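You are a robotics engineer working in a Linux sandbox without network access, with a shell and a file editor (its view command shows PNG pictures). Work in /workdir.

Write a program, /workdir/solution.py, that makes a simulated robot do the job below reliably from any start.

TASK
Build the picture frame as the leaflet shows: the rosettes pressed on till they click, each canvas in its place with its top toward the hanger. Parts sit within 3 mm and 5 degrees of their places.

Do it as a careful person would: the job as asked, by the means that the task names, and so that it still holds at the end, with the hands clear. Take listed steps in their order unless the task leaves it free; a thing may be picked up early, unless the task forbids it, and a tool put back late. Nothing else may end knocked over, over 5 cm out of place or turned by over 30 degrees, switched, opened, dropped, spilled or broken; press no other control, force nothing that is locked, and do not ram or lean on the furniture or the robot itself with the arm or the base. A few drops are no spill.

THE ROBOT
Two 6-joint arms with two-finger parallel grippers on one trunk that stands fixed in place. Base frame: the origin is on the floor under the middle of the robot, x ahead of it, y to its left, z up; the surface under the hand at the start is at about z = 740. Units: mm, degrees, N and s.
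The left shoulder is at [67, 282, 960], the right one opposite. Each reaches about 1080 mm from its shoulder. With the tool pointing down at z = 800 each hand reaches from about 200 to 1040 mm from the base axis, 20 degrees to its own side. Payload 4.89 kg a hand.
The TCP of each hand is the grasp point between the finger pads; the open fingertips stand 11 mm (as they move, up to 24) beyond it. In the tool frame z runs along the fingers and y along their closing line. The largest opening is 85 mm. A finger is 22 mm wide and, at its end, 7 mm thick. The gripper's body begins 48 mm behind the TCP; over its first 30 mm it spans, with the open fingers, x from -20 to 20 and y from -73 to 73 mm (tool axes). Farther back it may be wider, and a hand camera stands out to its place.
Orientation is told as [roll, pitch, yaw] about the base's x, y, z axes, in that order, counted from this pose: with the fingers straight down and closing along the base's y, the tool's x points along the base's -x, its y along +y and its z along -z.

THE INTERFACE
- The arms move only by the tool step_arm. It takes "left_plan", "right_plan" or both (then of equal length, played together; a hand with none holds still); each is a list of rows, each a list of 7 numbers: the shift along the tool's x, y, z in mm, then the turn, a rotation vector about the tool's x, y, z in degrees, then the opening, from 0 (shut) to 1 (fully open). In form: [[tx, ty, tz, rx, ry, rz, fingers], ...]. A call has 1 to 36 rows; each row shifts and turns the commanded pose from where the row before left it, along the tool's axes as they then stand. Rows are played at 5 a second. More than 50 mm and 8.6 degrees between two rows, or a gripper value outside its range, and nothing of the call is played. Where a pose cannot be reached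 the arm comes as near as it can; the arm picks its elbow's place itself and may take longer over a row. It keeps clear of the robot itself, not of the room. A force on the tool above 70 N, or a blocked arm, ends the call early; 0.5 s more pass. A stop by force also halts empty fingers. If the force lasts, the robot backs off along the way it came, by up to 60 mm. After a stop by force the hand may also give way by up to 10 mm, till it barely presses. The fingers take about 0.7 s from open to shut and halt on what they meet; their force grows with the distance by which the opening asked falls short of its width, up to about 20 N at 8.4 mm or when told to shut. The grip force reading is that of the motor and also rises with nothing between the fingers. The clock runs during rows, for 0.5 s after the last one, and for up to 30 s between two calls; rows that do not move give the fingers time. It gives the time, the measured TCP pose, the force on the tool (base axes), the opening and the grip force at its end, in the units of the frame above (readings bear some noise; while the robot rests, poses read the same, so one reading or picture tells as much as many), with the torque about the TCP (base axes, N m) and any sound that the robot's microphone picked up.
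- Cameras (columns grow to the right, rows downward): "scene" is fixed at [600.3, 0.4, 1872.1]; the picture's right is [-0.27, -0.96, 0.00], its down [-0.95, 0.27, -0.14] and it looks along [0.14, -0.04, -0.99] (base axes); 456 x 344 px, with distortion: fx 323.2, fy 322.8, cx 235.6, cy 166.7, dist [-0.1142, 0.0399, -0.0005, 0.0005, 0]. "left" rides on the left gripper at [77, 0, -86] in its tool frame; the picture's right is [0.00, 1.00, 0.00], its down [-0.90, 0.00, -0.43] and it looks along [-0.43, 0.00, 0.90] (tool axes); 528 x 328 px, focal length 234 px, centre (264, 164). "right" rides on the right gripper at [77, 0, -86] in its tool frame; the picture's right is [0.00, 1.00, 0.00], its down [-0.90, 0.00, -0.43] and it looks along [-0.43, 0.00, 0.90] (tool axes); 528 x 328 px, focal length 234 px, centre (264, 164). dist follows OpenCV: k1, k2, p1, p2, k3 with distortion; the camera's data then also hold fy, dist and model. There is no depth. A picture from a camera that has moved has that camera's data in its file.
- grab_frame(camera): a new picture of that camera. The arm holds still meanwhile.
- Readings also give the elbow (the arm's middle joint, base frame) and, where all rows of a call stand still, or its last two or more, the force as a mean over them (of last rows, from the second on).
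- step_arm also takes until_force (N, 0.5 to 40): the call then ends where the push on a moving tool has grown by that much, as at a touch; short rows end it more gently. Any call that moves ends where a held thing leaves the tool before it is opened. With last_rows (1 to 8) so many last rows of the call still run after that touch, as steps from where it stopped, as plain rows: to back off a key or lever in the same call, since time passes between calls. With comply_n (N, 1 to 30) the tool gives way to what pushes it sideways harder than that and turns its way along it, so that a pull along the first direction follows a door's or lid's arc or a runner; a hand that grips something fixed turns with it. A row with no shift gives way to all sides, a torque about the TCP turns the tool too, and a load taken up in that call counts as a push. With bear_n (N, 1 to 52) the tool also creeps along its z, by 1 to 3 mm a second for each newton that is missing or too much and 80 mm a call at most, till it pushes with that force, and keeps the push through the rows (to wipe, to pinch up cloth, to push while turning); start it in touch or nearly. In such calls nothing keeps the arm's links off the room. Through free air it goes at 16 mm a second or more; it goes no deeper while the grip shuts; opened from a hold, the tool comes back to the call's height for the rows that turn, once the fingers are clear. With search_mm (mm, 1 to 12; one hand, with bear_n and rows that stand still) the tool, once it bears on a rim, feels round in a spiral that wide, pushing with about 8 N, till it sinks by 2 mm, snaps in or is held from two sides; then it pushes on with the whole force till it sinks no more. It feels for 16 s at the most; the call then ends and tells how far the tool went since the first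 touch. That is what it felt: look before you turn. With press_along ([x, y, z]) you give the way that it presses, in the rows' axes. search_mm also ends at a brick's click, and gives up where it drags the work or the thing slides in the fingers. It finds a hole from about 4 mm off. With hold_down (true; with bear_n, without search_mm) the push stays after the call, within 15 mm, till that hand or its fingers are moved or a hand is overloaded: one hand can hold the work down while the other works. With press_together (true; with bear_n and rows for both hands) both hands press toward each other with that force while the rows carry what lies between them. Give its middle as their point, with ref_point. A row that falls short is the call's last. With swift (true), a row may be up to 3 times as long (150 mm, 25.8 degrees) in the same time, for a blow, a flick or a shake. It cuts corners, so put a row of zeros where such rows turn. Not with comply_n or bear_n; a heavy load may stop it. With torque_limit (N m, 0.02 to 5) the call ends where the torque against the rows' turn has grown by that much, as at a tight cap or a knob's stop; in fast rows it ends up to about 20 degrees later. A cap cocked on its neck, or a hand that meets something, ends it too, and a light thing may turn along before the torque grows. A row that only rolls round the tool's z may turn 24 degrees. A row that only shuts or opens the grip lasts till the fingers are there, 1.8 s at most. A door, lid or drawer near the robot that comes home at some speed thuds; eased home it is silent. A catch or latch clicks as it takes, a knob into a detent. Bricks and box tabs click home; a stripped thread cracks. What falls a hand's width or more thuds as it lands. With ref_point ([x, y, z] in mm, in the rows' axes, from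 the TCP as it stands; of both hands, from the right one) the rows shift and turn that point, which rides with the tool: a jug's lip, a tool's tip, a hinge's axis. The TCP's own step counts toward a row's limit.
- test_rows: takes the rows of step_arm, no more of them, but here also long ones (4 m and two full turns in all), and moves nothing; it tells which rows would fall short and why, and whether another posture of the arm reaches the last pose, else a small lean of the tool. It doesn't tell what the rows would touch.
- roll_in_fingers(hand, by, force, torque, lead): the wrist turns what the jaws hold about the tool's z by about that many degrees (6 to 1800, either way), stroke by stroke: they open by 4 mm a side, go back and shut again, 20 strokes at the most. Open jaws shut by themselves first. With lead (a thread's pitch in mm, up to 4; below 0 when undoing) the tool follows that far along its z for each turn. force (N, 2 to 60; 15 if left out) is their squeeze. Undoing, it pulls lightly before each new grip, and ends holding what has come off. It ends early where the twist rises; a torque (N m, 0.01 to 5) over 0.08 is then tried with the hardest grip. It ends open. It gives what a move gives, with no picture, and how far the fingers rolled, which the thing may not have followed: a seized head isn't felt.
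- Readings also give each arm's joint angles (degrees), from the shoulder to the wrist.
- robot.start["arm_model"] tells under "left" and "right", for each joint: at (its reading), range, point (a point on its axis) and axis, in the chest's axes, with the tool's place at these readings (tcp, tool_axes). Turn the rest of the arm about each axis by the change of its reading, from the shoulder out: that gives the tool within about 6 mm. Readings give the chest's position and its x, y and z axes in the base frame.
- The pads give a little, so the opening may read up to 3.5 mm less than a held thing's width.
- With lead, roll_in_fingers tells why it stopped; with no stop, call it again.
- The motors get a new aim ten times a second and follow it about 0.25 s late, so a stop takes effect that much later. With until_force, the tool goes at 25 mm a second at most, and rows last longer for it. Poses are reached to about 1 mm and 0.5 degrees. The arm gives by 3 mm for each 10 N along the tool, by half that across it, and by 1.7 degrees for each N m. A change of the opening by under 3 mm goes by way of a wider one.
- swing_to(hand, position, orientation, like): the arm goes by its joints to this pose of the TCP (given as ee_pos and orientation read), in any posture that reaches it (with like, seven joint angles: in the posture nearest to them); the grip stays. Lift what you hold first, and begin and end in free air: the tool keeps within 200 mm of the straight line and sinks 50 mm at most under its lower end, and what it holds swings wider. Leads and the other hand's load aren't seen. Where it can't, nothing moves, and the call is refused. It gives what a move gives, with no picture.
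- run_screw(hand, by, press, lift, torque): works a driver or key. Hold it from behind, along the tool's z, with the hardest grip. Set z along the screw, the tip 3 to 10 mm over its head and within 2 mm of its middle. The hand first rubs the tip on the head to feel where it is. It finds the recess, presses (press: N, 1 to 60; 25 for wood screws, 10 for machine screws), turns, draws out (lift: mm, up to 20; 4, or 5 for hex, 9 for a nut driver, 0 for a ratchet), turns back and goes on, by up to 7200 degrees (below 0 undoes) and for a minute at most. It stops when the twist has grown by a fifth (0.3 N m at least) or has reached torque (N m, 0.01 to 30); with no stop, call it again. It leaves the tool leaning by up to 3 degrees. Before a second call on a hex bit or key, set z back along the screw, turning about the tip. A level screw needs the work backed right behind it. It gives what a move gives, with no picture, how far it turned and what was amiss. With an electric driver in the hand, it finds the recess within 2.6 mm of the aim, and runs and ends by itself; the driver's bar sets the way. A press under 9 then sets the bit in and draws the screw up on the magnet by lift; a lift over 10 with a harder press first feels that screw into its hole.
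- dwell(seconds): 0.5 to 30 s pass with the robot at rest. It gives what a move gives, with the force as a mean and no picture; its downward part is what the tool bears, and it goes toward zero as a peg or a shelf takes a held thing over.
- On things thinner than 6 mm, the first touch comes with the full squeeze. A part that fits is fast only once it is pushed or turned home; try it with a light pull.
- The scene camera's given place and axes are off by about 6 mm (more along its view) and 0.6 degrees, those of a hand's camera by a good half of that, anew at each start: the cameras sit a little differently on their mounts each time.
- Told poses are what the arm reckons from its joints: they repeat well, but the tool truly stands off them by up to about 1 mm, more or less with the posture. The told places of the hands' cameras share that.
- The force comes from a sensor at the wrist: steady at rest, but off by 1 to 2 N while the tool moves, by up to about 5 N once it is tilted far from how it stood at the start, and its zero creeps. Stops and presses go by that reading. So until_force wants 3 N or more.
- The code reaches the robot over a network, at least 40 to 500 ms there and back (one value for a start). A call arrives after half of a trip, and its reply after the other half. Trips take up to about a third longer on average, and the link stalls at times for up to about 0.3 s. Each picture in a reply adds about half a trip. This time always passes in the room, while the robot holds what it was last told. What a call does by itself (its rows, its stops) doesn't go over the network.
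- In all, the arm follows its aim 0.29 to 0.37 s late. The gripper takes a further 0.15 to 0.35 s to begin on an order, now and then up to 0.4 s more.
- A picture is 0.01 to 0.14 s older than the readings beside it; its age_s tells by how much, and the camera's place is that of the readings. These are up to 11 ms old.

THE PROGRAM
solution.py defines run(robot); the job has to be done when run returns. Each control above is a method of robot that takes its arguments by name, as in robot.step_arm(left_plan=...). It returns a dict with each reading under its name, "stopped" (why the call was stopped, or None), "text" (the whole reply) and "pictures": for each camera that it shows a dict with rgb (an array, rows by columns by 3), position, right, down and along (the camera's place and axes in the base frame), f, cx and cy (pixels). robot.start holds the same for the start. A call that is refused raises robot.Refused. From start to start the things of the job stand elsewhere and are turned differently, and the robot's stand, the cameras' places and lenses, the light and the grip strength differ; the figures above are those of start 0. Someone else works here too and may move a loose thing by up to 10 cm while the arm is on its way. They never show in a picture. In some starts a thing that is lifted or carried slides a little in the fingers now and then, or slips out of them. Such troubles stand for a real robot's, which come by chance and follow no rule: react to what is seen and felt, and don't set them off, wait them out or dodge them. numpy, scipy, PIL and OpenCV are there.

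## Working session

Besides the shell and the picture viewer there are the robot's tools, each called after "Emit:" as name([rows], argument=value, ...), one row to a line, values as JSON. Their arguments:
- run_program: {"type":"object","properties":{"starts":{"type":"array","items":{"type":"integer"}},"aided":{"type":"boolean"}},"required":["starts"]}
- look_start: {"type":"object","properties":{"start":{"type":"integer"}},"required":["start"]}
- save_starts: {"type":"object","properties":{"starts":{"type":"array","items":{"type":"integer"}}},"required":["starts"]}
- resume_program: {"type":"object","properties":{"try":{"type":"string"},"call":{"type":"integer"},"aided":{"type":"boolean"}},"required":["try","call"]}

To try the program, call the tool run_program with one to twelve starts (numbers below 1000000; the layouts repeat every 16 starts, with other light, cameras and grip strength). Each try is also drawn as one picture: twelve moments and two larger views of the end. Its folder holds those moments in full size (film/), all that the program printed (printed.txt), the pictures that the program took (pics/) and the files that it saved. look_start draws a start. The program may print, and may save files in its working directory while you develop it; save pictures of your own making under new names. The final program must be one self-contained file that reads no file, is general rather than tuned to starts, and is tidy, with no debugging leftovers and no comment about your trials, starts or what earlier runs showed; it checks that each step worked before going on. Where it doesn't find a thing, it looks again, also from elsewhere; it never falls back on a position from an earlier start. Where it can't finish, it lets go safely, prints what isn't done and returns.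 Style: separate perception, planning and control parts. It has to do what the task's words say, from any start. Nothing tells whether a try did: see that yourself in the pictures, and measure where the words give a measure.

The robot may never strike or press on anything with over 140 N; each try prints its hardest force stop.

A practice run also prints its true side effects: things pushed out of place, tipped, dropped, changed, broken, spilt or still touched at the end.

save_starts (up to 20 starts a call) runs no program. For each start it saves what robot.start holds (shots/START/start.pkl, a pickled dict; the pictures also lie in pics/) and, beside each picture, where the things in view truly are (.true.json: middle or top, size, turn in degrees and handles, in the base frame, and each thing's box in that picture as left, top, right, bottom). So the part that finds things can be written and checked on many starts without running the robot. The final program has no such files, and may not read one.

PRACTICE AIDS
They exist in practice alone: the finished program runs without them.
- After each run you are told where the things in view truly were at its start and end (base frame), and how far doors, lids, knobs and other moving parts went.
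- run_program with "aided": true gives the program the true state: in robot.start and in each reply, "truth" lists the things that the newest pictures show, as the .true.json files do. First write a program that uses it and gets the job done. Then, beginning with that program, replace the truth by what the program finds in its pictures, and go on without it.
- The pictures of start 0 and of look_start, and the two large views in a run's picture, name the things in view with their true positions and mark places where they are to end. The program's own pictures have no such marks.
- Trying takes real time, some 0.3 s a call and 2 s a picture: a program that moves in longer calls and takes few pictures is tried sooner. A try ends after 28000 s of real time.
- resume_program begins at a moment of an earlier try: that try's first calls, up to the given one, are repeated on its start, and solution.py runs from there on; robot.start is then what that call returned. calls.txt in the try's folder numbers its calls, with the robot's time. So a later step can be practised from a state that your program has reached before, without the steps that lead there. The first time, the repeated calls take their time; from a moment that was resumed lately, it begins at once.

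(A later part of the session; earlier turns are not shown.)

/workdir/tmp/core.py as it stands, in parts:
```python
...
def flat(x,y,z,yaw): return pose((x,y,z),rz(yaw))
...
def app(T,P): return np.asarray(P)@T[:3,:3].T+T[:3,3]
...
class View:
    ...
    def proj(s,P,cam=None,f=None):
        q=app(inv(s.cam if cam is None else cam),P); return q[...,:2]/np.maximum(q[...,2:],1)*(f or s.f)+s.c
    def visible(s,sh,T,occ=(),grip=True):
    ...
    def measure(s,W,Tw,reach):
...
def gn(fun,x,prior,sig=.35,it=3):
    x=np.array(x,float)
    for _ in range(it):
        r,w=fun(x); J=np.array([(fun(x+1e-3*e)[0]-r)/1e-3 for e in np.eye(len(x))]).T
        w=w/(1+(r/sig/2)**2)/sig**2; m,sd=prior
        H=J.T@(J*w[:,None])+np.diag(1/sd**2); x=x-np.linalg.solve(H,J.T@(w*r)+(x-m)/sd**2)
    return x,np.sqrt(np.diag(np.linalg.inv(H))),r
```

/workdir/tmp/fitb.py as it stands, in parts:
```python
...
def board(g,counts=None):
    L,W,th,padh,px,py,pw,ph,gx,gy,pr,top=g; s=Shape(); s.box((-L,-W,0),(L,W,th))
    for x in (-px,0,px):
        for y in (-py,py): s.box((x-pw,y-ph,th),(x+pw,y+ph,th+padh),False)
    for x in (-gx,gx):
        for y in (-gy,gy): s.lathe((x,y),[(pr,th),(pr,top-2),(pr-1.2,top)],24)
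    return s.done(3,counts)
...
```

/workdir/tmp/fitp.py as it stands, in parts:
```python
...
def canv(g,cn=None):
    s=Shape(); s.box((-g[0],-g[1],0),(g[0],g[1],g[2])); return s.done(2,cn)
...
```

```bash
cd /workdir
cat > src/a_geometry.py <<'E'
"""Builds the gallery picture frame of the leaflet with two arms and their hand cameras.

Sections: geometry, the kit, perception, planning, control, the job.
Units are mm, degrees and N. A pose is a 4 x 4 matrix in the base frame unless named otherwise.
"""
import itertools
from dataclasses import dataclass
from functools import cached_property

import cv2
import numpy as np
from scipy.spatial.transform import Rotation

# ======================================================================================
# Geometry
# ======================================================================================

UP = np.array([0.0, 0.0, 1.0])
TOOL_DOWN = np.diag([-1.0, 1.0, -1.0])


def turn(axis, degrees):
    """Rotation about the axis 'x', 'y' or 'z'."""
    c, s = np.cos(np.radians(degrees)), np.sin(np.radians(degrees))
    i, j = {"x": (1, 2), "y": (2, 0), "z": (0, 1)}[axis]
    rotation = np.eye(3)
    rotation[i, i], rotation[i, j], rotation[j, i], rotation[j, j] = c, -s, s, c
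    return rotation


def pose(position=(0, 0, 0), rotation=None):
    result = np.eye(4)
    result[:3, 3] = position
    if rotation is not None:
        result[:3, :3] = rotation
    return result


def level(x, y, z, yaw=0.0):
    """Pose of something that lies level."""
    return pose((x, y, z), turn("z", yaw))


def raised(place, height):
    return pose((0, 0, height)) @ place


def inverse(place):
    return pose(-place[:3, :3].T @ place[:3, 3], place[:3, :3].T)


def apply(place, points):
    return np.asarray(points, float) @ place[:3, :3].T + place[:3, 3]


def twist(vector):
    """Pose from a shift and a rotation vector."""
    return pose(vector[:3], cv2.Rodrigues(np.radians(np.asarray(vector[3:6], float)))[0])


def untwist(place):
    return np.r_[place[:3, 3], Rotation.from_matrix(place[:3, :3]).as_rotvec(degrees=True)]


def yaw_of(place):
    return np.degrees(np.arctan2(place[1, 0], place[0, 0]))


def tilt_of(place):
    return np.degrees(np.arccos(np.clip(place[2, 2], -1, 1)))


def wrap(angle, period=360.0):
    return (angle + period / 2) % period - period / 2


def distance(first, second):
    """Level distance between two poses."""
    return float(np.hypot(*(first[:2, 3] - second[:2, 3])))


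def corners_of(boxes):
    return np.array([corner for low, high in boxes for corner in itertools.product(*zip(low, high))])


def rays_blocked(eye, points, boxes, margin):
    """For each point, whether one of the boxes lies between it and the eye."""
    way = eye - points
    way = np.where(abs(way) < 1e-9, 1e-9, way)[:, None]
    first = (boxes[:, 0] - margin - points[:, None]) / way
    second = (boxes[:, 1] + margin - points[:, None]) / way
    enter, leave = np.minimum(first, second).max(2), np.maximum(first, second).min(2)
    return ((leave > np.maximum(enter, 0)) & (enter < 1)).any(1)


class Shape:
    """A rigid body as boxes (for occlusion and clearance) and as points along its edges."""

    def __init__(self, spacing=2.5):
        self.spacing = spacing
        self.samples = []
        self.solids = []

    def edge(self, start, end, normal, other_normal, crease=True):
        """An edge between two faces. A crease also shows when both of them face the camera."""
        start, end = np.array(start, float), np.array(end, float)
        length = np.linalg.norm(end - start)
        count = max(1, round(length / self.spacing))
        for share in (np.arange(count) + 0.5) / count:
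            self.samples.append(np.r_[start + share * (end - start), (end - start) / length,
                                      normal, other_normal, crease])

    def marking(self, points, normal=UP):
        for start, end in zip(points[:-1], points[1:]):
            self.edge(start, end, normal, normal)

    def prism(self, profile, near, far, crease=True):
        """An anticlockwise (x, z) profile drawn out along y."""
        profile = np.array(profile, float)
        run = np.roll(profile, -1, 0) - profile
        normals = np.c_[run[:, 1], np.zeros(len(run)), -run[:, 0]] / np.hypot(*run.T)[:, None]
        for (x, z), (dx, dz), normal, before in zip(profile, run, normals, np.roll(normals, 1, 0)):
            self.edge((x, near, z), (x, far, z), before, normal, crease)
            self.edge((x, near, z), (x + dx, near, z + dz), normal, (0, -1, 0), crease)
            self.edge((x, far, z), (x + dx, far, z + dz), normal, (0, 1, 0), crease)

    def block(self, low, high, crease=True):
        profile = [(low[0], low[2]), (high[0], low[2]), (high[0], high[2]), (low[0], high[2])]
        self.prism(profile, low[1], high[1], crease)
        self.solids.append((low, high))

    def lathe(self, centre, profile, facets, lobes=0.0, creases=()):
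        """A (radius, z) profile swept round an upright axis, with eight lobes of that relative height."""
        angle = np.arange(facets) * 2 * np.pi / facets
        swell = 1 + lobes * (1 - np.cos(8 * angle)) / 2
        rings = np.array([np.c_[centre[0] + r * swell * np.cos(angle), centre[1] + r * swell * np.sin(angle),
                                np.full(facets, z)] for r, z in profile])
        sides = np.cross(np.roll(rings, -1, 1)[:-1] - rings[:-1], rings[1:] - rings[:-1])
        sides /= np.linalg.norm(sides, axis=2, keepdims=True)
        faces = np.concatenate([np.tile(-UP, (1, facets, 1)), sides, np.tile(UP, (1, facets, 1))])
        for j, i in itertools.product(range(len(profile)), range(facets)):
            self.edge(rings[j, i], rings[j, (i + 1) % facets], faces[j, i], faces[j + 1, i], j in creases)
            if j + 1 < len(profile):
                self.edge(rings[j, i], rings[j + 1, i], faces[j + 1, i - 1], faces[j + 1, i], False)

    @cached_property
    def edges(self):
        """Points, tangents, the normals of the two faces, and the crease flags."""
        table = np.array(self.samples)
        return table[:, 0:3], table[:, 3:6], table[:, 6:9], table[:, 9:12], table[:, 12] > 0

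    @cached_property
    def boxes(self):
        return np.array(self.solids, float)

    @cached_property
    def corners(self):
        return corners_of([(self.boxes[:, 0].min(0), self.boxes[:, 1].max(0))])


E
cat > src/b_kit.py <<'E'
# ======================================================================================
# The kit: its parts and where the leaflet puts them
# ======================================================================================
# A part's own frame lies in the middle of its underside, x along its length. The y axis of
# the board points to the hanger, and that of a canvas to the top of its picture.

TABLE_Z = 740.0
BOARD_TOP, PAD_TOP, PEG_TOP = 7.0, 10.0, 29.0
PEG_X, PEG_Y = 127.55, 67.7
CELL_X, CELL_Y = 79.7, 29.85
RAIL_HALF_WIDTH, RAIL_HEIGHT, LAP_HEIGHT = 11.55, 13.4, 6.7
DIVIDER_HALF_WIDTH, DIVIDER_HEIGHT, NOTCH_HALF_WIDTH = 4.0, 12.6, 4.6
CANVAS_HEIGHT = 17.5
HANGER = (0.0, 97.0, 4.0)
PEGS = list(itertools.product((-PEG_X, PEG_X), (-PEG_Y, PEG_Y)))
CELLS = list(itertools.product((-CELL_X, 0.0, CELL_X), (-CELL_Y, CELL_Y)))

GREEN, WOOD, PAD, BROWN = (135, 170, 130), (195, 165, 105), (52, 52, 44), (105, 58, 30)
GOLD, WHITE, HOLE = (190, 145, 35), (220, 212, 190), (35, 22, 12)

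#MOTIFS#


def motif_picture(name):
    """The picture on a canvas as an array whose rows run along its y axis."""
    palette, *rows = MOTIFS[name].split()
    colours = np.frombuffer(bytes.fromhex(palette), np.uint8).reshape(-1, 3)
    digits = np.array([int(digit, 16) for digit in "".join(rows)])
    return colours[digits.reshape(20, 28)[::-1]].astype(np.float32)


@dataclass(eq=False)
class Kind:
    """What is known about one sort of part."""
    name: str
    shape: Shape
    size: tuple             # length, width, height
    patches: list           # its look from above: (colour, x, y, half length, half width or None if round)
    symmetry: float = 180   # the smallest turn that leaves it the same
    grips: tuple = ()       # where to hold it: (shift along x, yaw of the tool, width between the pads)
    tip_height: float = 4.5  # of the fingertips over its underside
    landmarks: tuple = ()   # points that fix it lengthwise; the hand's camera must see one of them
    motif: str = None


def make_board():
    shape = Shape(3.0)
    shape.block((-139.25, -79.4, 0), (139.25, 79.4, BOARD_TOP))
    for x, y in CELLS:
        shape.block((x - 35, y - 25, BOARD_TOP), (x + 35, y + 25, PAD_TOP), crease=False)
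    for x, y in PEGS:
        shape.lathe((x, y), [(3, BOARD_TOP), (3, PEG_TOP - 2), (1.8, PEG_TOP)], 12)
        shape.solids.append(((x - 2.1, y - 2.1, BOARD_TOP), (x + 2.1, y + 2.1, PEG_TOP)))
    patches = [(WOOD, 0, 0, 139, 79)] + [(PAD, x, y, 35, 25) for x, y in CELLS]
    return Kind("board", shape, (278.5, 158.8, BOARD_TOP), patches)


def make_rail(name, hole, lap_below, shifts):
    end, body = hole + 11.8, hole - 12.3
    w, h, lap = RAIL_HALF_WIDTH, RAIL_HEIGHT, LAP_HEIGHT
    shape = Shape()
    if lap_below:
        right = [(end, 0), (end, lap), (body, lap), (body, h)]
    else:
        right = [(body, 0), (body, lap), (end, lap), (end, h)]
    shape.prism(right + [(-x, z) for x, z in reversed(right)], -w, w)
    shape.solids = [((-body, -w, 0), (body, w, h)),
                    ((-end, -w, 0 if lap_below else lap), (end, w, lap if lap_below else h))]
    face = lap if lap_below else h
    angle = np.linspace(0, 2 * np.pi, 17)
    patches = [(BROWN, 0, 0, end, w)]
    for side in (-1, 1):
        shape.marking(np.c_[side * hole + 3.5 * np.cos(angle), 3.5 * np.sin(angle), np.full(17, face)])
        for y in (6.9, 9.2):
            shape.marking([(-body, side * y, h + 0.4), (body, side * y, h + 0.4)])
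        patches += [(GOLD, 0, side * 8, body, 1.0), (HOLE, side * hole, 0, 3.5, None)]
    grips = tuple((x, yaw, 2 * w) for x in shifts for yaw in (0, 180))
    return Kind(name, shape, (2 * end, 2 * w, h), patches, grips=grips,
                landmarks=((-hole, 0, face), (hole, 0, face)))


def make_divider(name, end, notches, open_above, shifts):
    w, h, n = DIVIDER_HALF_WIDTH, DIVIDER_HEIGHT, NOTCH_HALF_WIDTH
    rim = h if open_above else 0
    cut = [point for x in notches for point in ((x - n, rim), (x - n, h / 2), (x + n, h / 2), (x + n, rim))]
    shape = Shape(2.0)
    if open_above:
        shape.prism([(-end, 0), (end, 0), (end, h)] + cut[::-1] + [(-end, h)], -w, w)
    else:
        shape.prism([(-end, 0)] + cut + [(end, 0), (end, h), (-end, h)], -w, w)
    stops = [-end] + [x + side * n for x in notches for side in (-1, 1)] + [end]
    shape.solids = [((a, -w, 0), (b, w, h)) for a, b in zip(stops[::2], stops[1::2])]
    shape.solids.append(((-end, -w, 0 if open_above else h / 2), (end, w, h / 2 if open_above else h)))
    marks = [-end, end] + (list(notches) if open_above else [])
    return Kind(name, shape, (2 * end, 2 * w, h), [(WHITE, 0, 0, end, w + 1)],
                grips=tuple((x, yaw, 2 * w) for x in shifts for yaw in (0, 180)),
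                landmarks=tuple((x, 0, h) for x in marks))


def make_rosette():
    shape = Shape()
    shape.lathe((0, 0), [(10.4, 0), (10.4, 8.6), (8.3, 11.0)], 32, lobes=0.098, creases=(1,))
    shape.solids = [((-10, -4, 0), (10, 4, 8.5)), ((-4, -10, 0), (4, 10, 8.5)),
                    ((-7.2, -7.2, 0), (7.2, 7.2, 8.5)), ((-3, -3, 0), (3, 3, 13.4))]
    return Kind("rosette", shape, (22.8, 22.8, 8.6), [(GOLD, 0, 0, 12, None)], symmetry=45,
                grips=tuple((0, yaw, 21.1) for yaw in range(0, 360, 45)), tip_height=2.2)


def make_canvas(motif):
    shape = Shape(2.0)
    shape.block((-35, -25, 0), (35, 25, CANVAS_HEIGHT))
    grips = tuple((0, yaw, 70.0 if yaw % 180 else 50.0) for yaw in range(0, 360, 90))
    return Kind(motif + " canvas", shape, (70, 50, CANVAS_HEIGHT), [(WHITE, 0, 0, 36, 26)], symmetry=360,
                grips=grips, tip_height=9.0, motif=motif)


BOARD = make_board()
LONG_RAIL = make_rail("long rail", PEG_X, True, (0, -25, 25, -50, 50, -70, 70, -95, 95))
SHORT_RAIL = make_rail("short rail", PEG_Y, False, (0, -20, 20, -40, 40))
ROSETTE = make_rosette()
LONG_DIVIDER = make_divider("long divider", 114.7, (-CELL_X / 2, CELL_X / 2), True, (0, -20, 20, -65, 65, -95, 95))
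SHORT_DIVIDER = make_divider("short divider", 54.8, (0,), False, (0, -21, 21, -28, 28, -40, 40))
CANVASES = {motif: make_canvas(motif) for motif in MOTIFS}


@dataclass(eq=False)
class Slot:
    """A place on the board, in the board's frame, and the kind of part that belongs there."""
    kind: Kind
    seat: np.ndarray
    label: str


def canvas_slots(motifs, y):
    return [Slot(CANVASES[motif], level(x, y, PAD_TOP), motif + " canvas")
            for motif, x in zip(motifs, (-CELL_X, 0, CELL_X))]


SIDES, ENDS = {-1: "left", 1: "right"}, {-1: "bottom", 1: "top"}
STEPS = [
    [Slot(LONG_RAIL, level(0, s * PEG_Y, BOARD_TOP), f"{ENDS[s]} rail") for s in ENDS],
    [Slot(SHORT_RAIL, level(s * PEG_X, 0, BOARD_TOP, 90), f"{SIDES[s]} rail") for s in SIDES],
    [Slot(ROSETTE, level(s * PEG_X, e * PEG_Y, BOARD_TOP + RAIL_HEIGHT), f"{ENDS[e]} {SIDES[s]} rosette")
     for s in SIDES for e in ENDS],
    [Slot(LONG_DIVIDER, level(0, 0, BOARD_TOP), "long divider")],
    [Slot(SHORT_DIVIDER, level(s * CELL_X / 2, 0, BOARD_TOP, 90), f"{SIDES[s]} short divider") for s in SIDES],
    canvas_slots(("hill", "palm", "sunflower"), CELL_Y) + canvas_slots(("harbour", "cat", "poppy"), -CELL_Y),
]
SLOTS = [slot for step in STEPS for slot in step]


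@dataclass(eq=False)
class Part:
    """One thing on the table, where it was last seen."""
    kind: Kind
    place: np.ndarray
    score: float = 1.0


# --------------------------------------------------------------------------------------
# The hand
# --------------------------------------------------------------------------------------

MAX_OPENING = 85.0
FINGER_HALF_WIDTH, FINGER_THICKNESS = 11.0, 7.0
CAMERA_MOUNT = pose((76.8, 0, -85.75), turn("y", -25.486) @ turn("z", 90))


def finger_length(gap):
    """How far the fingertips stand beyond the TCP."""
    return float(np.interp(gap, [0, 26, 42, 56, 71, 85], [24.1, 24.0, 22.5, 20.1, 16.4, 11.4]))


def hand_boxes(gap):
    """The gripper's body and fingers in the tool frame."""
    tip, inner = finger_length(gap), gap / 2
    finger = [((-FINGER_HALF_WIDTH, inner, tip - 40), (FINGER_HALF_WIDTH, inner + FINGER_THICKNESS, tip)),
              ((-8, inner, tip - 40), (8, inner + 13, tip - 15)),
              ((-14, inner, tip - 58), (14, inner + 28, tip - 38)),
              ((-20, inner, -90), (20, inner + 40, tip - 53))]
    mirrored = [((low[0], -high[1], low[2]), (high[0], -low[1], high[2])) for low, high in finger]
    return np.array([((-20, -45, -130), (20, 45, -48))] + finger + mirrored, float)


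E
cat > tmp/mot.py <<'E'
import sys,glob; sys.path.insert(0,'tmp')
from core import *
from fitp import canv
np.set_printoptions(precision=2,suppress=True,linewidth=200)
sh=canv([35,25,17.5]); out=[];pics={}
for n,m,p in [('t_hill','hill',(751,299,-105)),('t_palm','palm',(982,162,88)),('t_sun','sunflower',(1008,365,-40)),('t_harbour','harbour',(726,188,136)),('t_cat','cat',(867,262,4)),('t_poppy','poppy',(891,165,132))]:
    v=View(f'runs/004_start0/{n}.pkl'); best=None
    for dx,dy,dz in itertools.product((-4,0,4),(-4,0,4),(-4,0,4)):
        T=flat(p[0]+dx,p[1]+dy,740+dz,p[2]); x=np.zeros(6)
        for reach in (6,4,2,1.5):
            i=v.visible(sh,T@twist(x)); Tc=T@twist(x); uv,nn,st=v.measure(app(Tc,sh.P[i]),sh.T[i]@Tc[:3,:3].T,reach)
            x,e,r=gn(lambda x:(((v.proj(app(T@twist(x),sh.P[i]))-uv)*nn).sum(1),np.minimum(st/15,1)),x,(np.zeros(6),np.r_[5,5,5,.4,.4,2]),max(.3,reach/5),2)
        q=np.mean((abs(r)<.7)*np.minimum(st/15,1))
        if best is None or q>best[0]: best=(q,T@twist(x))
    T=best[1]; print(m,best[0],T[:3,3]-[p[0],p[1],740])
    X,Y=np.meshgrid((np.arange(280)+.5)/4-35,25-(np.arange(200)+.5)/4)
    im=cv2.remap(v.rgb,v.proj(app(T,np.dstack([X,Y,0*X+17.5]))).astype('f4'),None,1); out.append(im); pics[m]=im
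pickle.dump(pics,open('tmp/motifs.pkl','wb'))
cv2.imwrite('tmp/a.png',np.hstack(out)[:,:,::-1])
E
python3 tmp/mot.py
cat > tmp/mkmotifs.py <<'E'
import pickle,cv2,numpy as np
pics=pickle.load(open('tmp/motifs.pkl','rb')); cv2.setRNGSeed(1)
s='# Each picture: a palette of 16 colours, then 20 rows of 28 palette digits from its top down.\nMOTIFS = {\n'
for m,im in pics.items():
    t=cv2.resize(im.astype('f4'),(28,20),interpolation=cv2.INTER_AREA).reshape(-1,3)
    _,l,c=cv2.kmeans(t,16,None,(3,100,.01),10,cv2.KMEANS_PP_CENTERS)
    rows=[''.join('%x'%d for d in r) for r in l.reshape(20,28)]
    s+=f'    "{m}": """\n        '+bytes(np.clip(c.round(),0,255).astype('u1').ravel()).hex()+'\n'+'\n'.join('        '+' '.join(rows[i:i+3]) for i in range(0,20,3))+'""",\n'
open('src/motifs.txt','w').write(s+'}')
E
python3 tmp/mkmotifs.py
```

```text
hill 0.9286201593069834 [ 6.29  2.09 -7.48]
palm 0.9185088756724062 [ 8.04  0.65 -4.73]
sunflower 0.9499186691342217 [ 8.14  3.13 -5.17]
harbour 0.9595375722543352 [ 1.89  5.08 -7.07]
cat 0.901840490797546 [ 5.42  2.72 -8.85]
poppy 0.9131908224963771 [ 5.86 -1.03 -7.49]
```

View /workdir/tmp/a.png

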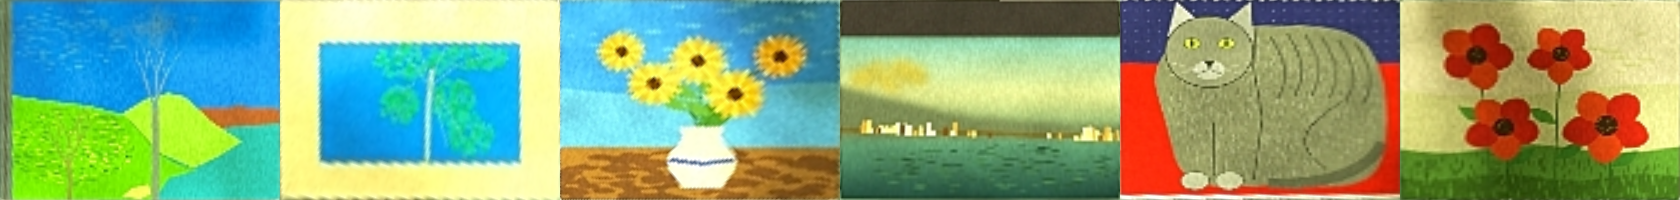

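```bash
cd /workdir; cat > src/c_perception.py <<'E'
# ======================================================================================
# Perception
# ======================================================================================

@dataclass
class Camera:
    """What has been learnt about one hand camera."""
    mount: np.ndarray               # its pose in the tool frame
    bleed: float = 0.0              # px by which an edge seems shifted toward its brighter side
    table_colour: np.ndarray = None


def sample(image, pixels, interpolation=cv2.INTER_LINEAR):
    return cv2.remap(image, np.asarray(pixels, np.float32), None, interpolation, borderMode=cv2.BORDER_REPLICATE)


class View:
    """A picture of a hand camera with the state of that hand."""
    DIRECTIONS = 12

    def __init__(self, picture, camera, tool_position, gap):
        axes = Rotation.from_matrix(np.c_[picture["right"], picture["down"], picture["along"]]).as_matrix()
        self.tool = pose(tool_position, axes @ CAMERA_MOUNT[:3, :3].T)
        self.camera, self.gap = camera, gap
        self.rgb = picture["rgb"]
        self.focal = picture["f"]
        self.centre = np.array([picture["cx"], picture["cy"]]) - 0.5
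        self.size = np.array(self.rgb.shape[1::-1])

    @property
    def eye(self):
        return self.tool @ self.camera.mount

    @cached_property
    def smooth(self):
        return cv2.GaussianBlur(self.rgb.astype(np.float32), (0, 0), 0.7)

    @cached_property
    def gradients(self):
        """Colour gradients across and down, on a common scale for dim and bright pictures."""
        scale = 32 * np.clip(np.percentile(self.smooth[..., 1], 80) / 170, 0.5, 1.2)
        return cv2.Scharr(self.smooth, -1, 1, 0) / scale, cv2.Scharr(self.smooth, -1, 0, 1) / scale

    @cached_property
    def edge_maps(self):
        """For each direction of an edge's normal, how much every pixel looks like such an edge."""
        across, down = self.gradients
        xx, xy, yy = (across * across).sum(2), (across * down).sum(2), (down * down).sum(2)
        maps = []
        for angle in np.arange(self.DIRECTIONS) * np.pi / self.DIRECTIONS:
            c, s = np.float32(np.cos(angle)), np.float32(np.sin(angle))
            normal = np.sqrt(np.maximum(xx * c * c + 2 * xy * c * s + yy * s * s, 0))
            along = np.sqrt(np.maximum(xx + yy - normal ** 2, 0))
            strength = np.maximum(normal - along, 0)
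            maps.append(strength / (strength + 10))
        return np.array(maps)

    def project(self, points, eye=None):
        local = apply(inverse(self.eye if eye is None else eye), points)
        return local[..., :2] / np.maximum(local[..., 2:], 1) * self.focal + self.centre

    def sees(self, points, occluders=(), border=5):
        """Which points lie in the picture, hidden neither by the hand nor by a (shape, pose) given."""
        pixels = self.project(points)
        seen = ((pixels > border) & (pixels < self.size - 1 - border)).all(1)
        screens = [(hand_boxes(self.gap), self.tool, 1.5)] + [(s.boxes, place, 0.8) for s, place in occluders]
        for boxes, place, margin in screens:
            back, left = inverse(place), np.flatnonzero(seen)
            seen[left] = ~rays_blocked(apply(back, self.eye[:3, 3]), apply(back, points[left]), boxes, margin)
        return seen

    def visible_edges(self, shape, place, occluders):
        """Points and tangents, in the base frame, of the edges of a body that show in this picture."""
        points, tangents, normals, other_normals, creases = shape.edges
        eye = apply(inverse(place), self.eye[:3, 3])
        front, other_front = ((n * (eye - points)).sum(1) > 0 for n in (normals, other_normals))
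        index = np.flatnonzero((front != other_front) | (front & creases))
        index = index[~rays_blocked(eye, points[index], shape.boxes, -0.15)]
        index = index[self.sees(apply(place, points[index]), occluders)]
        return apply(place, points[index]), tangents[index] @ place[:3, :3].T


class Outline:
    """The edges that a group of bodies should show in one view, and where the picture has them."""

    def __init__(self, view, bodies, occluders=()):
        self.view = view
        found = [view.visible_edges(shape, place, [*occluders, *bodies[:i], *bodies[i + 1:]])
                 for i, (shape, place) in enumerate(bodies)]
        self.points, tangents = (np.vstack(column) for column in zip(*found))
        self.pixels = view.project(self.points)
        along = view.project(self.points + 0.3 * tangents) - self.pixels
        self.along = along / (np.linalg.norm(along, axis=1, keepdims=True) + 1e-9)
        self.normals = self.along[:, ::-1] * (-1, 1)

    def flow(self, frame):
        """How the points move in the picture for each of the six small motions in that frame."""
        steps = [frame @ twist(0.05 * unit) @ inverse(frame) for unit in np.eye(6)]
        return np.stack([(self.view.project(apply(step, self.points)) - self.pixels) / 0.05 for step in steps], 2)

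    def jacobian(self, frame):
        return np.einsum("ki,kij->kj", self.normals, self.flow(frame))

    def measure(self, reach):
        """Offset (px) along the normal to the best edge within reach, its strength and its brighter side."""
        offsets = np.arange(-reach - 1, reach + 1.01, 0.25)
        line = self.pixels[:, None] + offsets[:, None] * self.normals[:, None]
        slope = sum(sample(gradient, line + k * self.along[:, None], cv2.INTER_CUBIC) * weight[:, None, None]
                    for k in (-1, 0, 1) for gradient, weight in zip(self.view.gradients, self.normals.T)) / 3
        size = np.linalg.norm(slope, axis=2)
        peaks = np.zeros_like(size)
        peaks[:, 2:-2] = size[:, 2:-2] * ((size[:, 2:-2] >= size[:, 1:-3]) & (size[:, 2:-2] > size[:, 3:-1]))
        rows = np.arange(len(size))
        best = (peaks * np.exp(-0.5 * (offsets / reach) ** 2)).argmax(1)
        strength = peaks[rows, best]
        best = np.clip(best, 2, len(offsets) - 3)
        before, peak, after = (size[rows, best + k] for k in (-2, 0, 2))
        fraction = np.clip((before - after) / (2 * (before - 2 * peak + after) - 1e-9), -0.5, 0.5)
        return offsets[best] + 0.5 * fraction, strength, np.sign(slope[rows, best].sum(1))


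@dataclass
class Fit:
    """A rigid correction of where some bodies were thought to be."""
    motion: np.ndarray
    support: float              # share of their edges that the pictures confirm, in the worst direction
    spread: np.ndarray = None   # standard errors in the frame of the fit


def shifted(bodies, motion):
    return [(shape, motion @ place) for shape, place in bodies]


def edge_weights(residuals, strength, noise):
    return np.clip((strength - 2) / 12, 0, 1) / (1 + (residuals / (2 * noise)) ** 2) / noise ** 2 / 3


def search_motion(outlines, frame, ranges):
    """The motion within the ranges that lays the outlines best on the edges of their pictures."""
    free = np.flatnonzero(ranges)
    flows = [outline.flow(frame)[..., free] for outline in outlines]
    across = [np.einsum("ki,kij->kj", o.normals, flow) ** 2 for o, flow in zip(outlines, flows)]
    total = np.vstack(across).sum(0) + 1e-9
    speed = np.sqrt((np.vstack(across) ** 2).sum(0) / total)
    counts = np.maximum(np.asarray(ranges)[free] * speed / 1.3, 1)
    counts *= min(1.0, (12000 / np.prod(2 * counts + 1)) ** (1 / len(free)))
    axes = [np.linspace(-1, 1, 2 * max(1, round(count)) + 1) for count in counts]
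    shares = np.array(list(itertools.product(*axes)), np.float32)
    grid = shares * np.asarray(ranges, np.float32)[free]
    score = -0.02 * len(free) * (shares ** 2).mean(1)
    stride = max(1, sum(len(o.points) for o in outlines) // 300)
    for outline, flow, squares in zip(outlines, flows, across):
        keep = slice(None, None, stride)
        pixels = outline.pixels[keep, :, None].astype(np.float32) + flow[keep].astype(np.float32) @ grid.T
        u, v = (np.clip(np.rint(pixels[:, i]).astype(np.int32), 0, outline.view.size[i] - 1) for i in (0, 1))
        angle = np.arctan2(outline.normals[keep, 1], outline.normals[keep, 0])
        direction = np.rint(angle / np.pi * View.DIRECTIONS).astype(int) % View.DIRECTIONS
        score += stride * (squares[keep] / total).sum(1) @ outline.view.edge_maps[direction[:, None], v, u]
    best = np.zeros(6)
    best[free] = grid[score.argmax()]
    return best


def fit_bodies(views, bodies, frame, ranges, spreads, occluders=()):
    """Moves a rigid group of (shape, pose) onto the pictures' edges.

    ranges says how far to search, and spreads how far it is likely to be off, for the three shifts
    and the three turns in the given frame.
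    """
    def trace(vector):
        motion = frame @ twist(vector) @ inverse(frame)
        outlines = [Outline(view, shifted(bodies, motion), occluders) for view in views]
        return motion, [outline for outline in outlines if len(outline.points) > 5]

    vector = np.zeros(6)
    motion, outlines = trace(vector)
    if outlines and np.any(ranges):
        vector = search_motion(outlines, frame, ranges)
    stiffness = np.diag(1 / np.square(spreads))
    for reach in (3.5, 2.5, 1.5, 1.5):
        motion, outlines = trace(vector)
        if not outlines:
            return Fit(np.eye(4), 0.0, np.asarray(spreads, float))
        jacobian = np.vstack([outline.jacobian(motion @ frame) for outline in outlines])
        readings = [outline.measure(reach) for outline in outlines]
        offsets = np.concatenate([r[0] + r[2] * o.view.camera.bleed for r, o in zip(readings, outlines)])
        strength = np.concatenate([r[1] for r in readings])
        step = np.zeros(6)
        for _ in range(4):
            weights = edge_weights(offsets - jacobian @ step, strength, max(0.3, reach / 5))
            hessian = jacobian.T @ (jacobian * weights[:, None]) + stiffness
            step = np.linalg.solve(hessian, jacobian.T @ (weights * offsets) - stiffness @ vector)
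        vector = untwist(twist(vector) @ twist(step))
    confirmed = (abs(offsets - jacobian @ step) < 0.9) & (strength > 3.5)
    squares = jacobian[:, np.asarray(spreads) >= 1.5] ** 2
    support = min([confirmed.mean(), *(confirmed @ squares / (squares.sum(0) + 1e-9))])
    return Fit(frame @ twist(vector) @ inverse(frame), support, np.sqrt(np.diag(np.linalg.inv(hessian))))


def fit_lying(views, part, occluders=(), shift=6.0, swing=6.0):
    """Refines a part that lies level. Returns its pose and the support for it."""
    swing = min(swing, np.degrees(1.5 * shift / (part.kind.size[0] / 2)))
    if part.kind is ROSETTE:
        swing = ROSETTE.symmetry / 2
    fit = fit_bodies(views, [(part.kind.shape, part.place)], part.place, (shift, shift, 0, 0, 0, swing),
                     (10, 10, 0.4, 0.03, 0.03, 30), occluders)
    return fit.motion @ part.place, fit.support


def calibrate(views, board):
    """Finds how a camera sits on its hand from its views of the board. Returns the board's pose or None."""
    camera = views[0].camera
    sightings = []
    for view in views:
        frame = pose(board[:3, 3], view.eye[:3, :3])
        seen = board
        for ranges in ((12, 12, 12, 0, 0, 0), (3, 3, 3, 0, 0, 2)):
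            fit = fit_bodies([view], [(BOARD.shape, seen)], frame, ranges, (20, 20, 20, 1, 1, 3))
            seen = fit.motion @ seen
        if fit.support > 0.45:
            sightings.append((view, seen))
    if len(sightings) < 4:
        return None
    bleeds = []
    for view, seen in sightings:
        outline = Outline(view, [(BOARD.shape, seen)])
        offsets, strength, side = outline.measure(1.5)
        bleeds.append(-np.median((offsets * side)[strength > 8]))
    relative = [inverse(view.eye) @ seen for view, seen in sightings]

    def misfit(vector):
        mount, place = CAMERA_MOUNT @ twist(vector[:6]), board @ twist(vector[6:])
        errors = [untwist(inverse(place) @ view.tool @ mount @ seen) / (0.2, 0.2, 0.3, 0.12, 0.12, 0.05)
                  for (view, _), seen in zip(sightings, relative)]
        upright = [(place[2, 3] - TABLE_Z) / 0.5, *np.degrees(place[:2, 2]) / 0.05]
        return np.r_[np.ravel(errors), upright, vector[:6] / (4, 4, 4, 0.5, 0.5, 0.5)]

    solution = least_squares(misfit, np.zeros(12), loss="soft_l1")
    if np.sqrt(np.mean(np.minimum(solution.fun ** 2, 100))) > 2.5:
        return None
    camera.mount = CAMERA_MOUNT @ twist(solution.x[:6])
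    camera.bleed = float(np.median(bleeds))
    place = board @ twist(solution.x[6:])
    return level(*place[:3, 3], yaw_of(place))


# --------------------------------------------------------------------------------------
# Finding things by their colours
# --------------------------------------------------------------------------------------

def tints(colours, table_colour):
    """Brightness, redness and blueness against the table: alike in any light and camera."""
    ratio = np.log((np.asarray(colours, np.float32) + 12) / (np.asarray(table_colour, np.float32) + 12))
    mix = np.array([[0.2, 1.5, 0], [0.3, -1.5, -0.7], [0.1, 0, 0.7]], np.float32)
    return ratio @ mix


def look_from_above(kind, x, y):
    """The colours that a part on the table shows at points of its own frame."""
    colours = np.empty((*x.shape, 3), np.float32)
    colours[:] = GREEN
    for colour, centre_x, centre_y, half_x, half_y in kind.patches:
        dx, dy = abs(x - centre_x), abs(y - centre_y)
        colours[np.hypot(dx, dy) <= half_x if half_y is None else (dx <= half_x) & (dy <= half_y)] = colour
    if kind.motif:
        inside = (abs(x) < 35) & (abs(y) < 25)
        colours[inside] = sample(motif_picture(kind.motif), np.dstack([x + 33.75, y + 23.75]) / 2.5)[inside]
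    return colours


def likeness(first, second):
    first, second = (a.reshape(-1, 3) - a.reshape(-1, 3).mean(0) for a in (first, second))
    return float((first * second).sum() / (np.linalg.norm(first) * np.linalg.norm(second) + 1e-9))


def motif_match(view, kind, place, occluders=()):
    """How well a canvas' face shows its picture, and the same for what tells its top from its bottom."""
    x, y = np.meshgrid(np.arange(-31.25, 32, 2.5), np.arange(-21.25, 22, 2.5))
    points = apply(place, np.dstack([x, y, np.full_like(x, CANVAS_HEIGHT)]))
    visible = view.sees(points.reshape(-1, 3), occluders, border=1).reshape(x.shape)
    paired = visible & visible[::-1, ::-1]
    if paired.mean() < 0.3:
        return 0.0, 0.0
    blurred = cv2.GaussianBlur(view.smooth, (0, 0), 1.0)
    seen = tints(sample(blurred, view.project(points)), view.camera.table_colour)
    known = tints(look_from_above(kind, x, y), GREEN)
    lopsided = [(picture - picture[::-1, ::-1])[paired] for picture in (seen, known)]
    return likeness(seen[visible], known[visible]), likeness(*lopsided)


def hanger_side(views, board):
    """Above zero if the brass ring lies on the board's +y side, below if on the other."""
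    angle = np.radians(np.arange(20, 161, 10))
    evidence = []
    for side in (1, -1):
        peaks = []
        for view in views:
            ring = np.stack([np.c_[r * np.cos(angle), side * (HANGER[1] - 10 + r * np.sin(angle)),
                                   np.full(len(angle), HANGER[2])] for r in np.arange(7, 18)])
            points = apply(board, ring)
            if view.sees(points.reshape(-1, 3)).all():
                colours = tints(sample(view.smooth, view.project(points)), view.camera.table_colour)
                peaks.append(np.median(np.ptp(colours[..., 1] - colours[..., 2], axis=0)))
        evidence.append(np.median(peaks) if peaks else 0.0)
    return evidence[0] - evidence[1]


class TableMap:
    """Some views laid together into one picture of the table from above."""
    STEP = 2.0
    PLANE = TABLE_Z + 12

    def __init__(self, views, low=(520, -760), high=(1240, 760)):
        self.low = np.array(low, float)
        x, y = np.meshgrid(*(np.arange(a, b, self.STEP) for a, b in zip(low, high)))
        self.points = np.dstack([x, y, np.full_like(x, self.PLANE)])
        warped = [self._warp(view) for view in views]
        self._learn_table_colours(views, warped)
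        total = sum(weight for _, weight in warped)
        self.seen = total > 0
        self.image = sum(tints(colours, view.camera.table_colour) * weight[..., None]
                         for view, (colours, weight) in zip(views, warped)) / (total[..., None] + 1e-30)
        self.image = self.image.astype(np.float32)
        self.bare = self.seen & (abs(self.image[..., 1]) < 0.2) & (abs(self.image[..., 2]) < 0.2)

    def _warp(self, view):
        pixels = view.project(self.points)
        clear = np.zeros(view.size[::-1], np.uint8)
        clear[2:-2, 2:-2] = 1
        for low, high in hand_boxes(view.gap):
            corners = apply(view.tool, corners_of([(low - 2, high + 2)]))
            corners = corners[apply(inverse(view.eye), corners)[:, 2] > 5]
            cv2.fillConvexPoly(clear, cv2.convexHull(view.project(corners).astype(np.int32)), 0)
        inset = sample(cv2.distanceTransform(clear, cv2.DIST_L2, 3), pixels)
        span = np.linalg.norm(self.points - view.eye[:3, 3], axis=2)
        return sample(view.smooth, pixels), (np.minimum(inset / 12, 1) ** 3 * (300 / span) ** 16)

    def _learn_table_colours(self, views, warped):
        middle = (self.points[..., 0] > 660) & (self.points[..., 0] < 1060) & (abs(self.points[..., 1]) < 560)
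        for camera in (view.camera for view in views):
            if camera.table_colour is None:
                colours = np.vstack([colours[(weight > 0) & middle]
                                     for view, (colours, weight) in zip(views, warped) if view.camera is camera])
                greenness = (colours[:, 1] + 1) / (colours[:, 0] + 1)
                camera.table_colour = np.median(colours[greenness >= np.percentile(greenness, 35)], axis=0)

    def _disc(self, radius):
        size = 2 * round(radius / self.STEP) + 1
        return cv2.getStructuringElement(cv2.MORPH_ELLIPSE, (size, size))

    def _hull(self, mask):
        result = np.zeros(mask.shape, np.uint8)
        if mask.any():
            cv2.fillConvexPoly(result, cv2.convexHull(cv2.findNonZero(mask.astype(np.uint8))), 1)
        return result > 0

    @cached_property
    def top(self):
        """Where the table top is, without the leaflet that stands at its back."""
        bare = cv2.morphologyEx(self.bare.astype(np.uint8), cv2.MORPH_OPEN, self._disc(8))
        _, labels, stats, _ = cv2.connectedComponentsWithStats(bare)
        areas = np.r_[0, stats[1:, cv2.CC_STAT_AREA]]
        table = self._hull(areas[labels] > 0.2 * areas.max())
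        paper = (self.image[..., 1] > 0.22) & (self.image[..., 0] > -0.05) & (self.image[..., 2] > 0)
        paper &= table & (self.points[..., 0] > 1060)
        paper = cv2.morphologyEx(paper.astype(np.uint8), cv2.MORPH_OPEN, self._disc(12))
        return table & ~self._hull(paper)

    def lookup(self, mask, points):
        """The values of a mask of this map at points on the table; False outside it."""
        column, row = np.rint((points[:, :2] - self.low) / self.STEP).astype(int).T
        inside = (row >= 0) & (row < mask.shape[0]) & (column >= 0) & (column < mask.shape[1])
        return inside & mask[np.clip(row, 0, mask.shape[0] - 1), np.clip(column, 0, mask.shape[1] - 1)]

    def _template(self, kind, yaw):
        """A zero-mean picture of the part with a rim of table, and the area that it covers."""
        half = np.array(kind.size[:2]) / 2 + (3 if kind.motif else 10)
        extent = np.ceil(abs(turn("z", yaw)[:2, :2]) @ half / self.STEP)
        x, y = np.meshgrid(*(np.arange(-2 * n, 2 * n + 1) * self.STEP / 2 for n in extent))
        x, y = np.moveaxis(np.dstack([x, y]) @ turn("z", yaw)[:2, :2], 2, 0)
        picture = tints(cv2.GaussianBlur(look_from_above(kind, x, y), (0, 0), 1.3)[::2, ::2], GREEN)
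        area = ((abs(x) <= half[0]) & (abs(y) <= half[1]))[::2, ::2]
        return (picture - picture[area].mean(0)) * area[..., None], area.astype(np.float32)

    def find(self, kind, allowed, count):
        """Up to count best matches of a kind whose middles lie in the allowed mask."""
        step = np.clip(np.degrees(10 / kind.size[0]), 2.5, 10)
        yaws = [0.0] if kind is ROSETTE else np.arange(0, kind.symmetry, step)
        image = self.image
        stack = np.dstack([image, (image ** 2).sum(2)])
        best, best_yaw = np.zeros(image.shape[:2], np.float32), np.zeros(image.shape[:2])
        for yaw in yaws:
            template, area = self._template(kind, yaw)
            match = sum(cv2.filter2D(image[..., c], -1, template[..., c]) for c in range(3))
            sums = cv2.filter2D(stack, -1, area)
            energy = sums[..., 3] - (sums[..., :3] ** 2).sum(2) / area.sum()
            own = (template ** 2).sum()
            score = match / np.sqrt(own * np.clip(energy, 0.3 * own, None)) * np.minimum(1, 4 * own / (energy + 1e-6))
            best_yaw[score > best] = yaw
            best = np.maximum(best, score)
        best[~allowed] = 0
        found = []
        for _ in range(count):
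            row, column = np.unravel_index(best.argmax(), best.shape)
            if best[row, column] < 0.45:
                break
            place = level(*self.points[row, column, :2], TABLE_Z, best_yaw[row, column])
            found.append(Part(kind, place, float(best[row, column])))
            best[self.covered_by(found[-1], 8)] = 0
        return found

    def covered_by(self, part, margin):
        local = apply(inverse(part.place), self.points)
        return (abs(local[..., :2]) < np.array(part.kind.size[:2]) / 2 + margin).all(2)


def detect(table_map, views, wanted, known):
    """Looks for so many parts of each kind, off the known ones. Large things are looked for first."""
    found = []
    allowed = table_map.top.copy()
    for part in known:
        allowed &= ~table_map.covered_by(part, 3)
    for kind in sorted(wanted, key=lambda kind: -kind.size[0] * kind.size[1]):
        candidates = []
        for part in table_map.find(kind, allowed, wanted[kind] + 2):
            near = sorted(views, key=lambda view: -view.sees(apply(part.place, kind.shape.corners)).sum()
                          + distance(view.eye, part.place) / 1000)[:2]
            place, support = fit_lying(near, part, shift=8)
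            if kind.motif:
                place = upright_canvas(near[0], kind, place)
            candidates.append(Part(kind, place, (2 * part.score + support) / 3))
        for part in sorted(candidates, key=lambda part: -part.score)[:wanted[kind]]:
            if part.score > 0.5:
                found.append(part)
                allowed &= ~table_map.covered_by(part, 3)
    return found


def upright_canvas(view, kind, place):
    """The pose of a canvas, turned half round if its picture shows the other way up."""
    return place @ level(0, 0, 0, 180) if motif_match(view, kind, place)[1] < 0 else place


E
sed -i 's/^from scipy.spatial.transform import Rotation/from scipy.optimize import least_squares\nfrom scipy.spatial.transform import Rotation/' src/a_geometry.py
cat > build.sh <<'E'
#!/bin/bash
# build.sh [dev tail ...]
cd /workdir
python3 - "$@" <<'P'
import sys,glob
s=''.join(open(f).read() for f in sorted(glob.glob('src/[a-g]_*.py'))).replace('#MOTIFS#',open('src/motifs.txt').read())
open('sol.py','w').write(s.rstrip()+'\n')
open('solution.py','w').write(s.rstrip()+'\n'+''.join('\n\n'+open(f).read() for f in sys.argv[1:]))
P
E
chmod +x build.sh; ./build.sh
cat > tmp/t1.py <<'E'
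import sys,glob,pickle,time,json; sys.path.insert(0,'.')
from sol import *
np.set_printoptions(precision=2,suppress=True,linewidth=200)
print(CAMERA_MOUNT[:3,:3].round(3).tolist())
def load(f,cams):
    d=pickle.load(open(f,'rb')); h=f.split('/')[-1].split('_')[0]; r=d['read']
    return View(d['pic'],cams[h],r[h+'_ee_pos'],r[h+'_finger_gap'])
ims=[]
for s in (1,5,15):
    cams={h:Camera(CAMERA_MOUNT) for h in ('left','right')}
    V=[load(f,cams) for f in sorted(glob.glob(f'runs/005_start{s}/*_s?.pkl'))]
    t=time.time(); m=TableMap(V); b=detect(m,V,{BOARD:1},[])[0]; print('board',b.place[:3,3],yaw_of(b.place),b.score,time.time()-t)
    B=b.place; allc=[]
    for h in cams:
        C=[load(f,cams) for f in sorted(glob.glob(f'runs/005_start{s}/{h}_c?.pkl'))]; allc+=C
        t=time.time(); r=calibrate(C,B); print(h,None if r is None else (r[:3,3],yaw_of(r)),untwist(inverse(CAMERA_MOUNT)@cams[h].mount),cams[h].bleed,time.time()-t); B=r
    print('hanger',hanger_side(V,B),hanger_side(allc,B),yaw_of(B))
    t=time.time(); m=TableMap(V)
    want={k:sum(s.kind is k for s in SLOTS) for k in {s.kind for s in SLOTS}}
    P=detect(m,V,want,[Part(BOARD,B)]); print(time.time()-t)
    T=[t for c in ('scene','left','right') for t in json.load(open(f'shots/{s}/pics/000_{c}.true.json'))['things']]
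    im=np.clip(m.image*[120,120,120]+128,0,255).astype('u1')[...,[2,0,1]].copy(); im[~m.top]//=2; o=[]
    for p in P:
        t=min(T,key=lambda t:np.hypot(*(p.place[:2,3]-t['centre'][:2])))
        o.append(f"{p.kind.name[:9]} {p.score:.2f} d={np.hypot(*(p.place[:2,3]-t['centre'][:2])):.1f} {wrap(yaw_of(p.place)-t['yaw'],p.kind.symmetry):.0f}")
        cv2.polylines(im,[cv2.convexHull(((apply(p.place,p.kind.shape.corners)[:,:2]-m.low)/2).astype('i4'))],True,(255,0,255))
    print('; '.join(o)); ims.append(im)
cv2.imwrite('tmp/a.png',np.hstack(ims))
E
time python3 tmp/t1.py
```

```text
[[0.0, -0.903, -0.43], [1.0, 0.0, 0.0], [0.0, -0.43, 0.903]]
board [846.87  10.83 737.08] 89.77670691159804 0.8075195848595264 17.271023273468018
left (array([844.17,   8.17, 740.26]), np.float64(89.63105148790905)) [-1.47 -2.44 -2.54 -0.15 -0.22  0.23] 0.21863019106131698 4.274799346923828
right (array([844.98,   8.34, 740.88]), np.float64(89.36905168389636)) [-1.74  1.95 -2.36 -0.09 -0.   -0.3 ] 0.1721669648476619 5.40191388130188
hanger -0.3321152 -0.7385656 89.36905168389636
72.65367245674133
long rail 0.84 d=1.0 -0; long rail 0.74 d=1.3 -0; short rai 0.91 d=0.2 0; short rai 0.89 d=0.5 -0; sunflower 0.92 d=0.2 -0; harbour c 0.86 d=0.7 -0; hill canv 0.83 d=0.7 0; palm canv 0.93 d=1.2 0; poppy can 0.89 d=0.7 0; long divi 0.71 d=2.6 -1; short div 0.83 d=1.1 -1; short div 0.77 d=0.8 -0; rosette 0.91 d=147.9 -21; rosette 0.90 d=1.1 -1; rosette 0.85 d=114.3 12; rosette 0.82 d=0.9 3
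board [834.11 -30.21 742.63] 92.07522531960558 0.8390390006408758 12.874463558197021
left (array([833.47, -27.79, 740.28]), np.float64(92.14207464035871)) [1.14 2.3  1.47 0.36 0.23 0.21] 0.12763202195591505 3.9329352378845215
right (array([833.16, -28.5 , 740.18]), np.float64(91.8794079357234)) [ 0.32 -2.92 -0.22  0.12 -0.    0.16] 0.3245896253122015 4.369737386703491
hanger -0.6210678 -0.91834307 91.8794079357234
67.34873270988464
long rail 0.83 d=0.4 0; long rail 0.67 d=0.8 -0; short rai 0.90 d=1.0 -0; short rai 0.86 d=1.0 -0; cat canva 0.89 d=1.3 -0; sunflower 0.86 d=1.6 -0; harbour c 0.92 d=1.4 1; hill canv 0.90 d=1.4 0; palm canv 0.85 d=0.1 0; poppy can 0.87 d=0.7 0; long divi 0.67 d=0.3 -0; short div 0.80 d=1.9 0; short div 0.80 d=1.3 -0; rosette 0.87 d=58.5 -2; rosette 0.85 d=1.2 2; rosette 0.84 d=1.3 2; rosette 0.80 d=53.4 -11
board [865.01 -50.58 736.15] 86.43501280749929 0.8353618530107753 12.247056007385254
left (array([861.49, -48.94, 740.62]), np.float64(86.64856369019516)) [-0.99 -2.31 -0.08  0.06 -0.06 -0.21] 0.24616712112263045 3.8933324813842773
right (array([861.61, -48.61, 740.28]), np.float64(86.50544749504986)) [ 1.56  0.76 -6.75  0.16  0.04  0.04] 0.2046670986970322 3.550567150115967
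hanger 0.65000165 1.0752832 86.50544749504986
81.53956842422485
long rail 0.87 d=0.5 -0; long rail 0.82 d=0.4 -0; short rai 0.90 d=0.3 -0; short rai 0.86 d=0.5 -0; cat canva 0.88 d=1.4 0; sunflower 0.92 d=0.2 1; harbour c 0.91 d=0.4 0; hill canv 0.82 d=1.3 -0; palm canv 0.94 d=0.6 0; poppy can 0.89 d=0.7 -0; long divi 0.74 d=0.7 -0; short div 0.86 d=0.4 0; short div 0.75 d=0.4 -0; rosette 0.83 d=0.7 8; rosette 0.81 d=59.0 21; rosette 0.80 d=130.3 -8; rosette 0.79 d=0.5 -1
real	4m52.024s
user	4m13.710s
sys	0m3.554s
```

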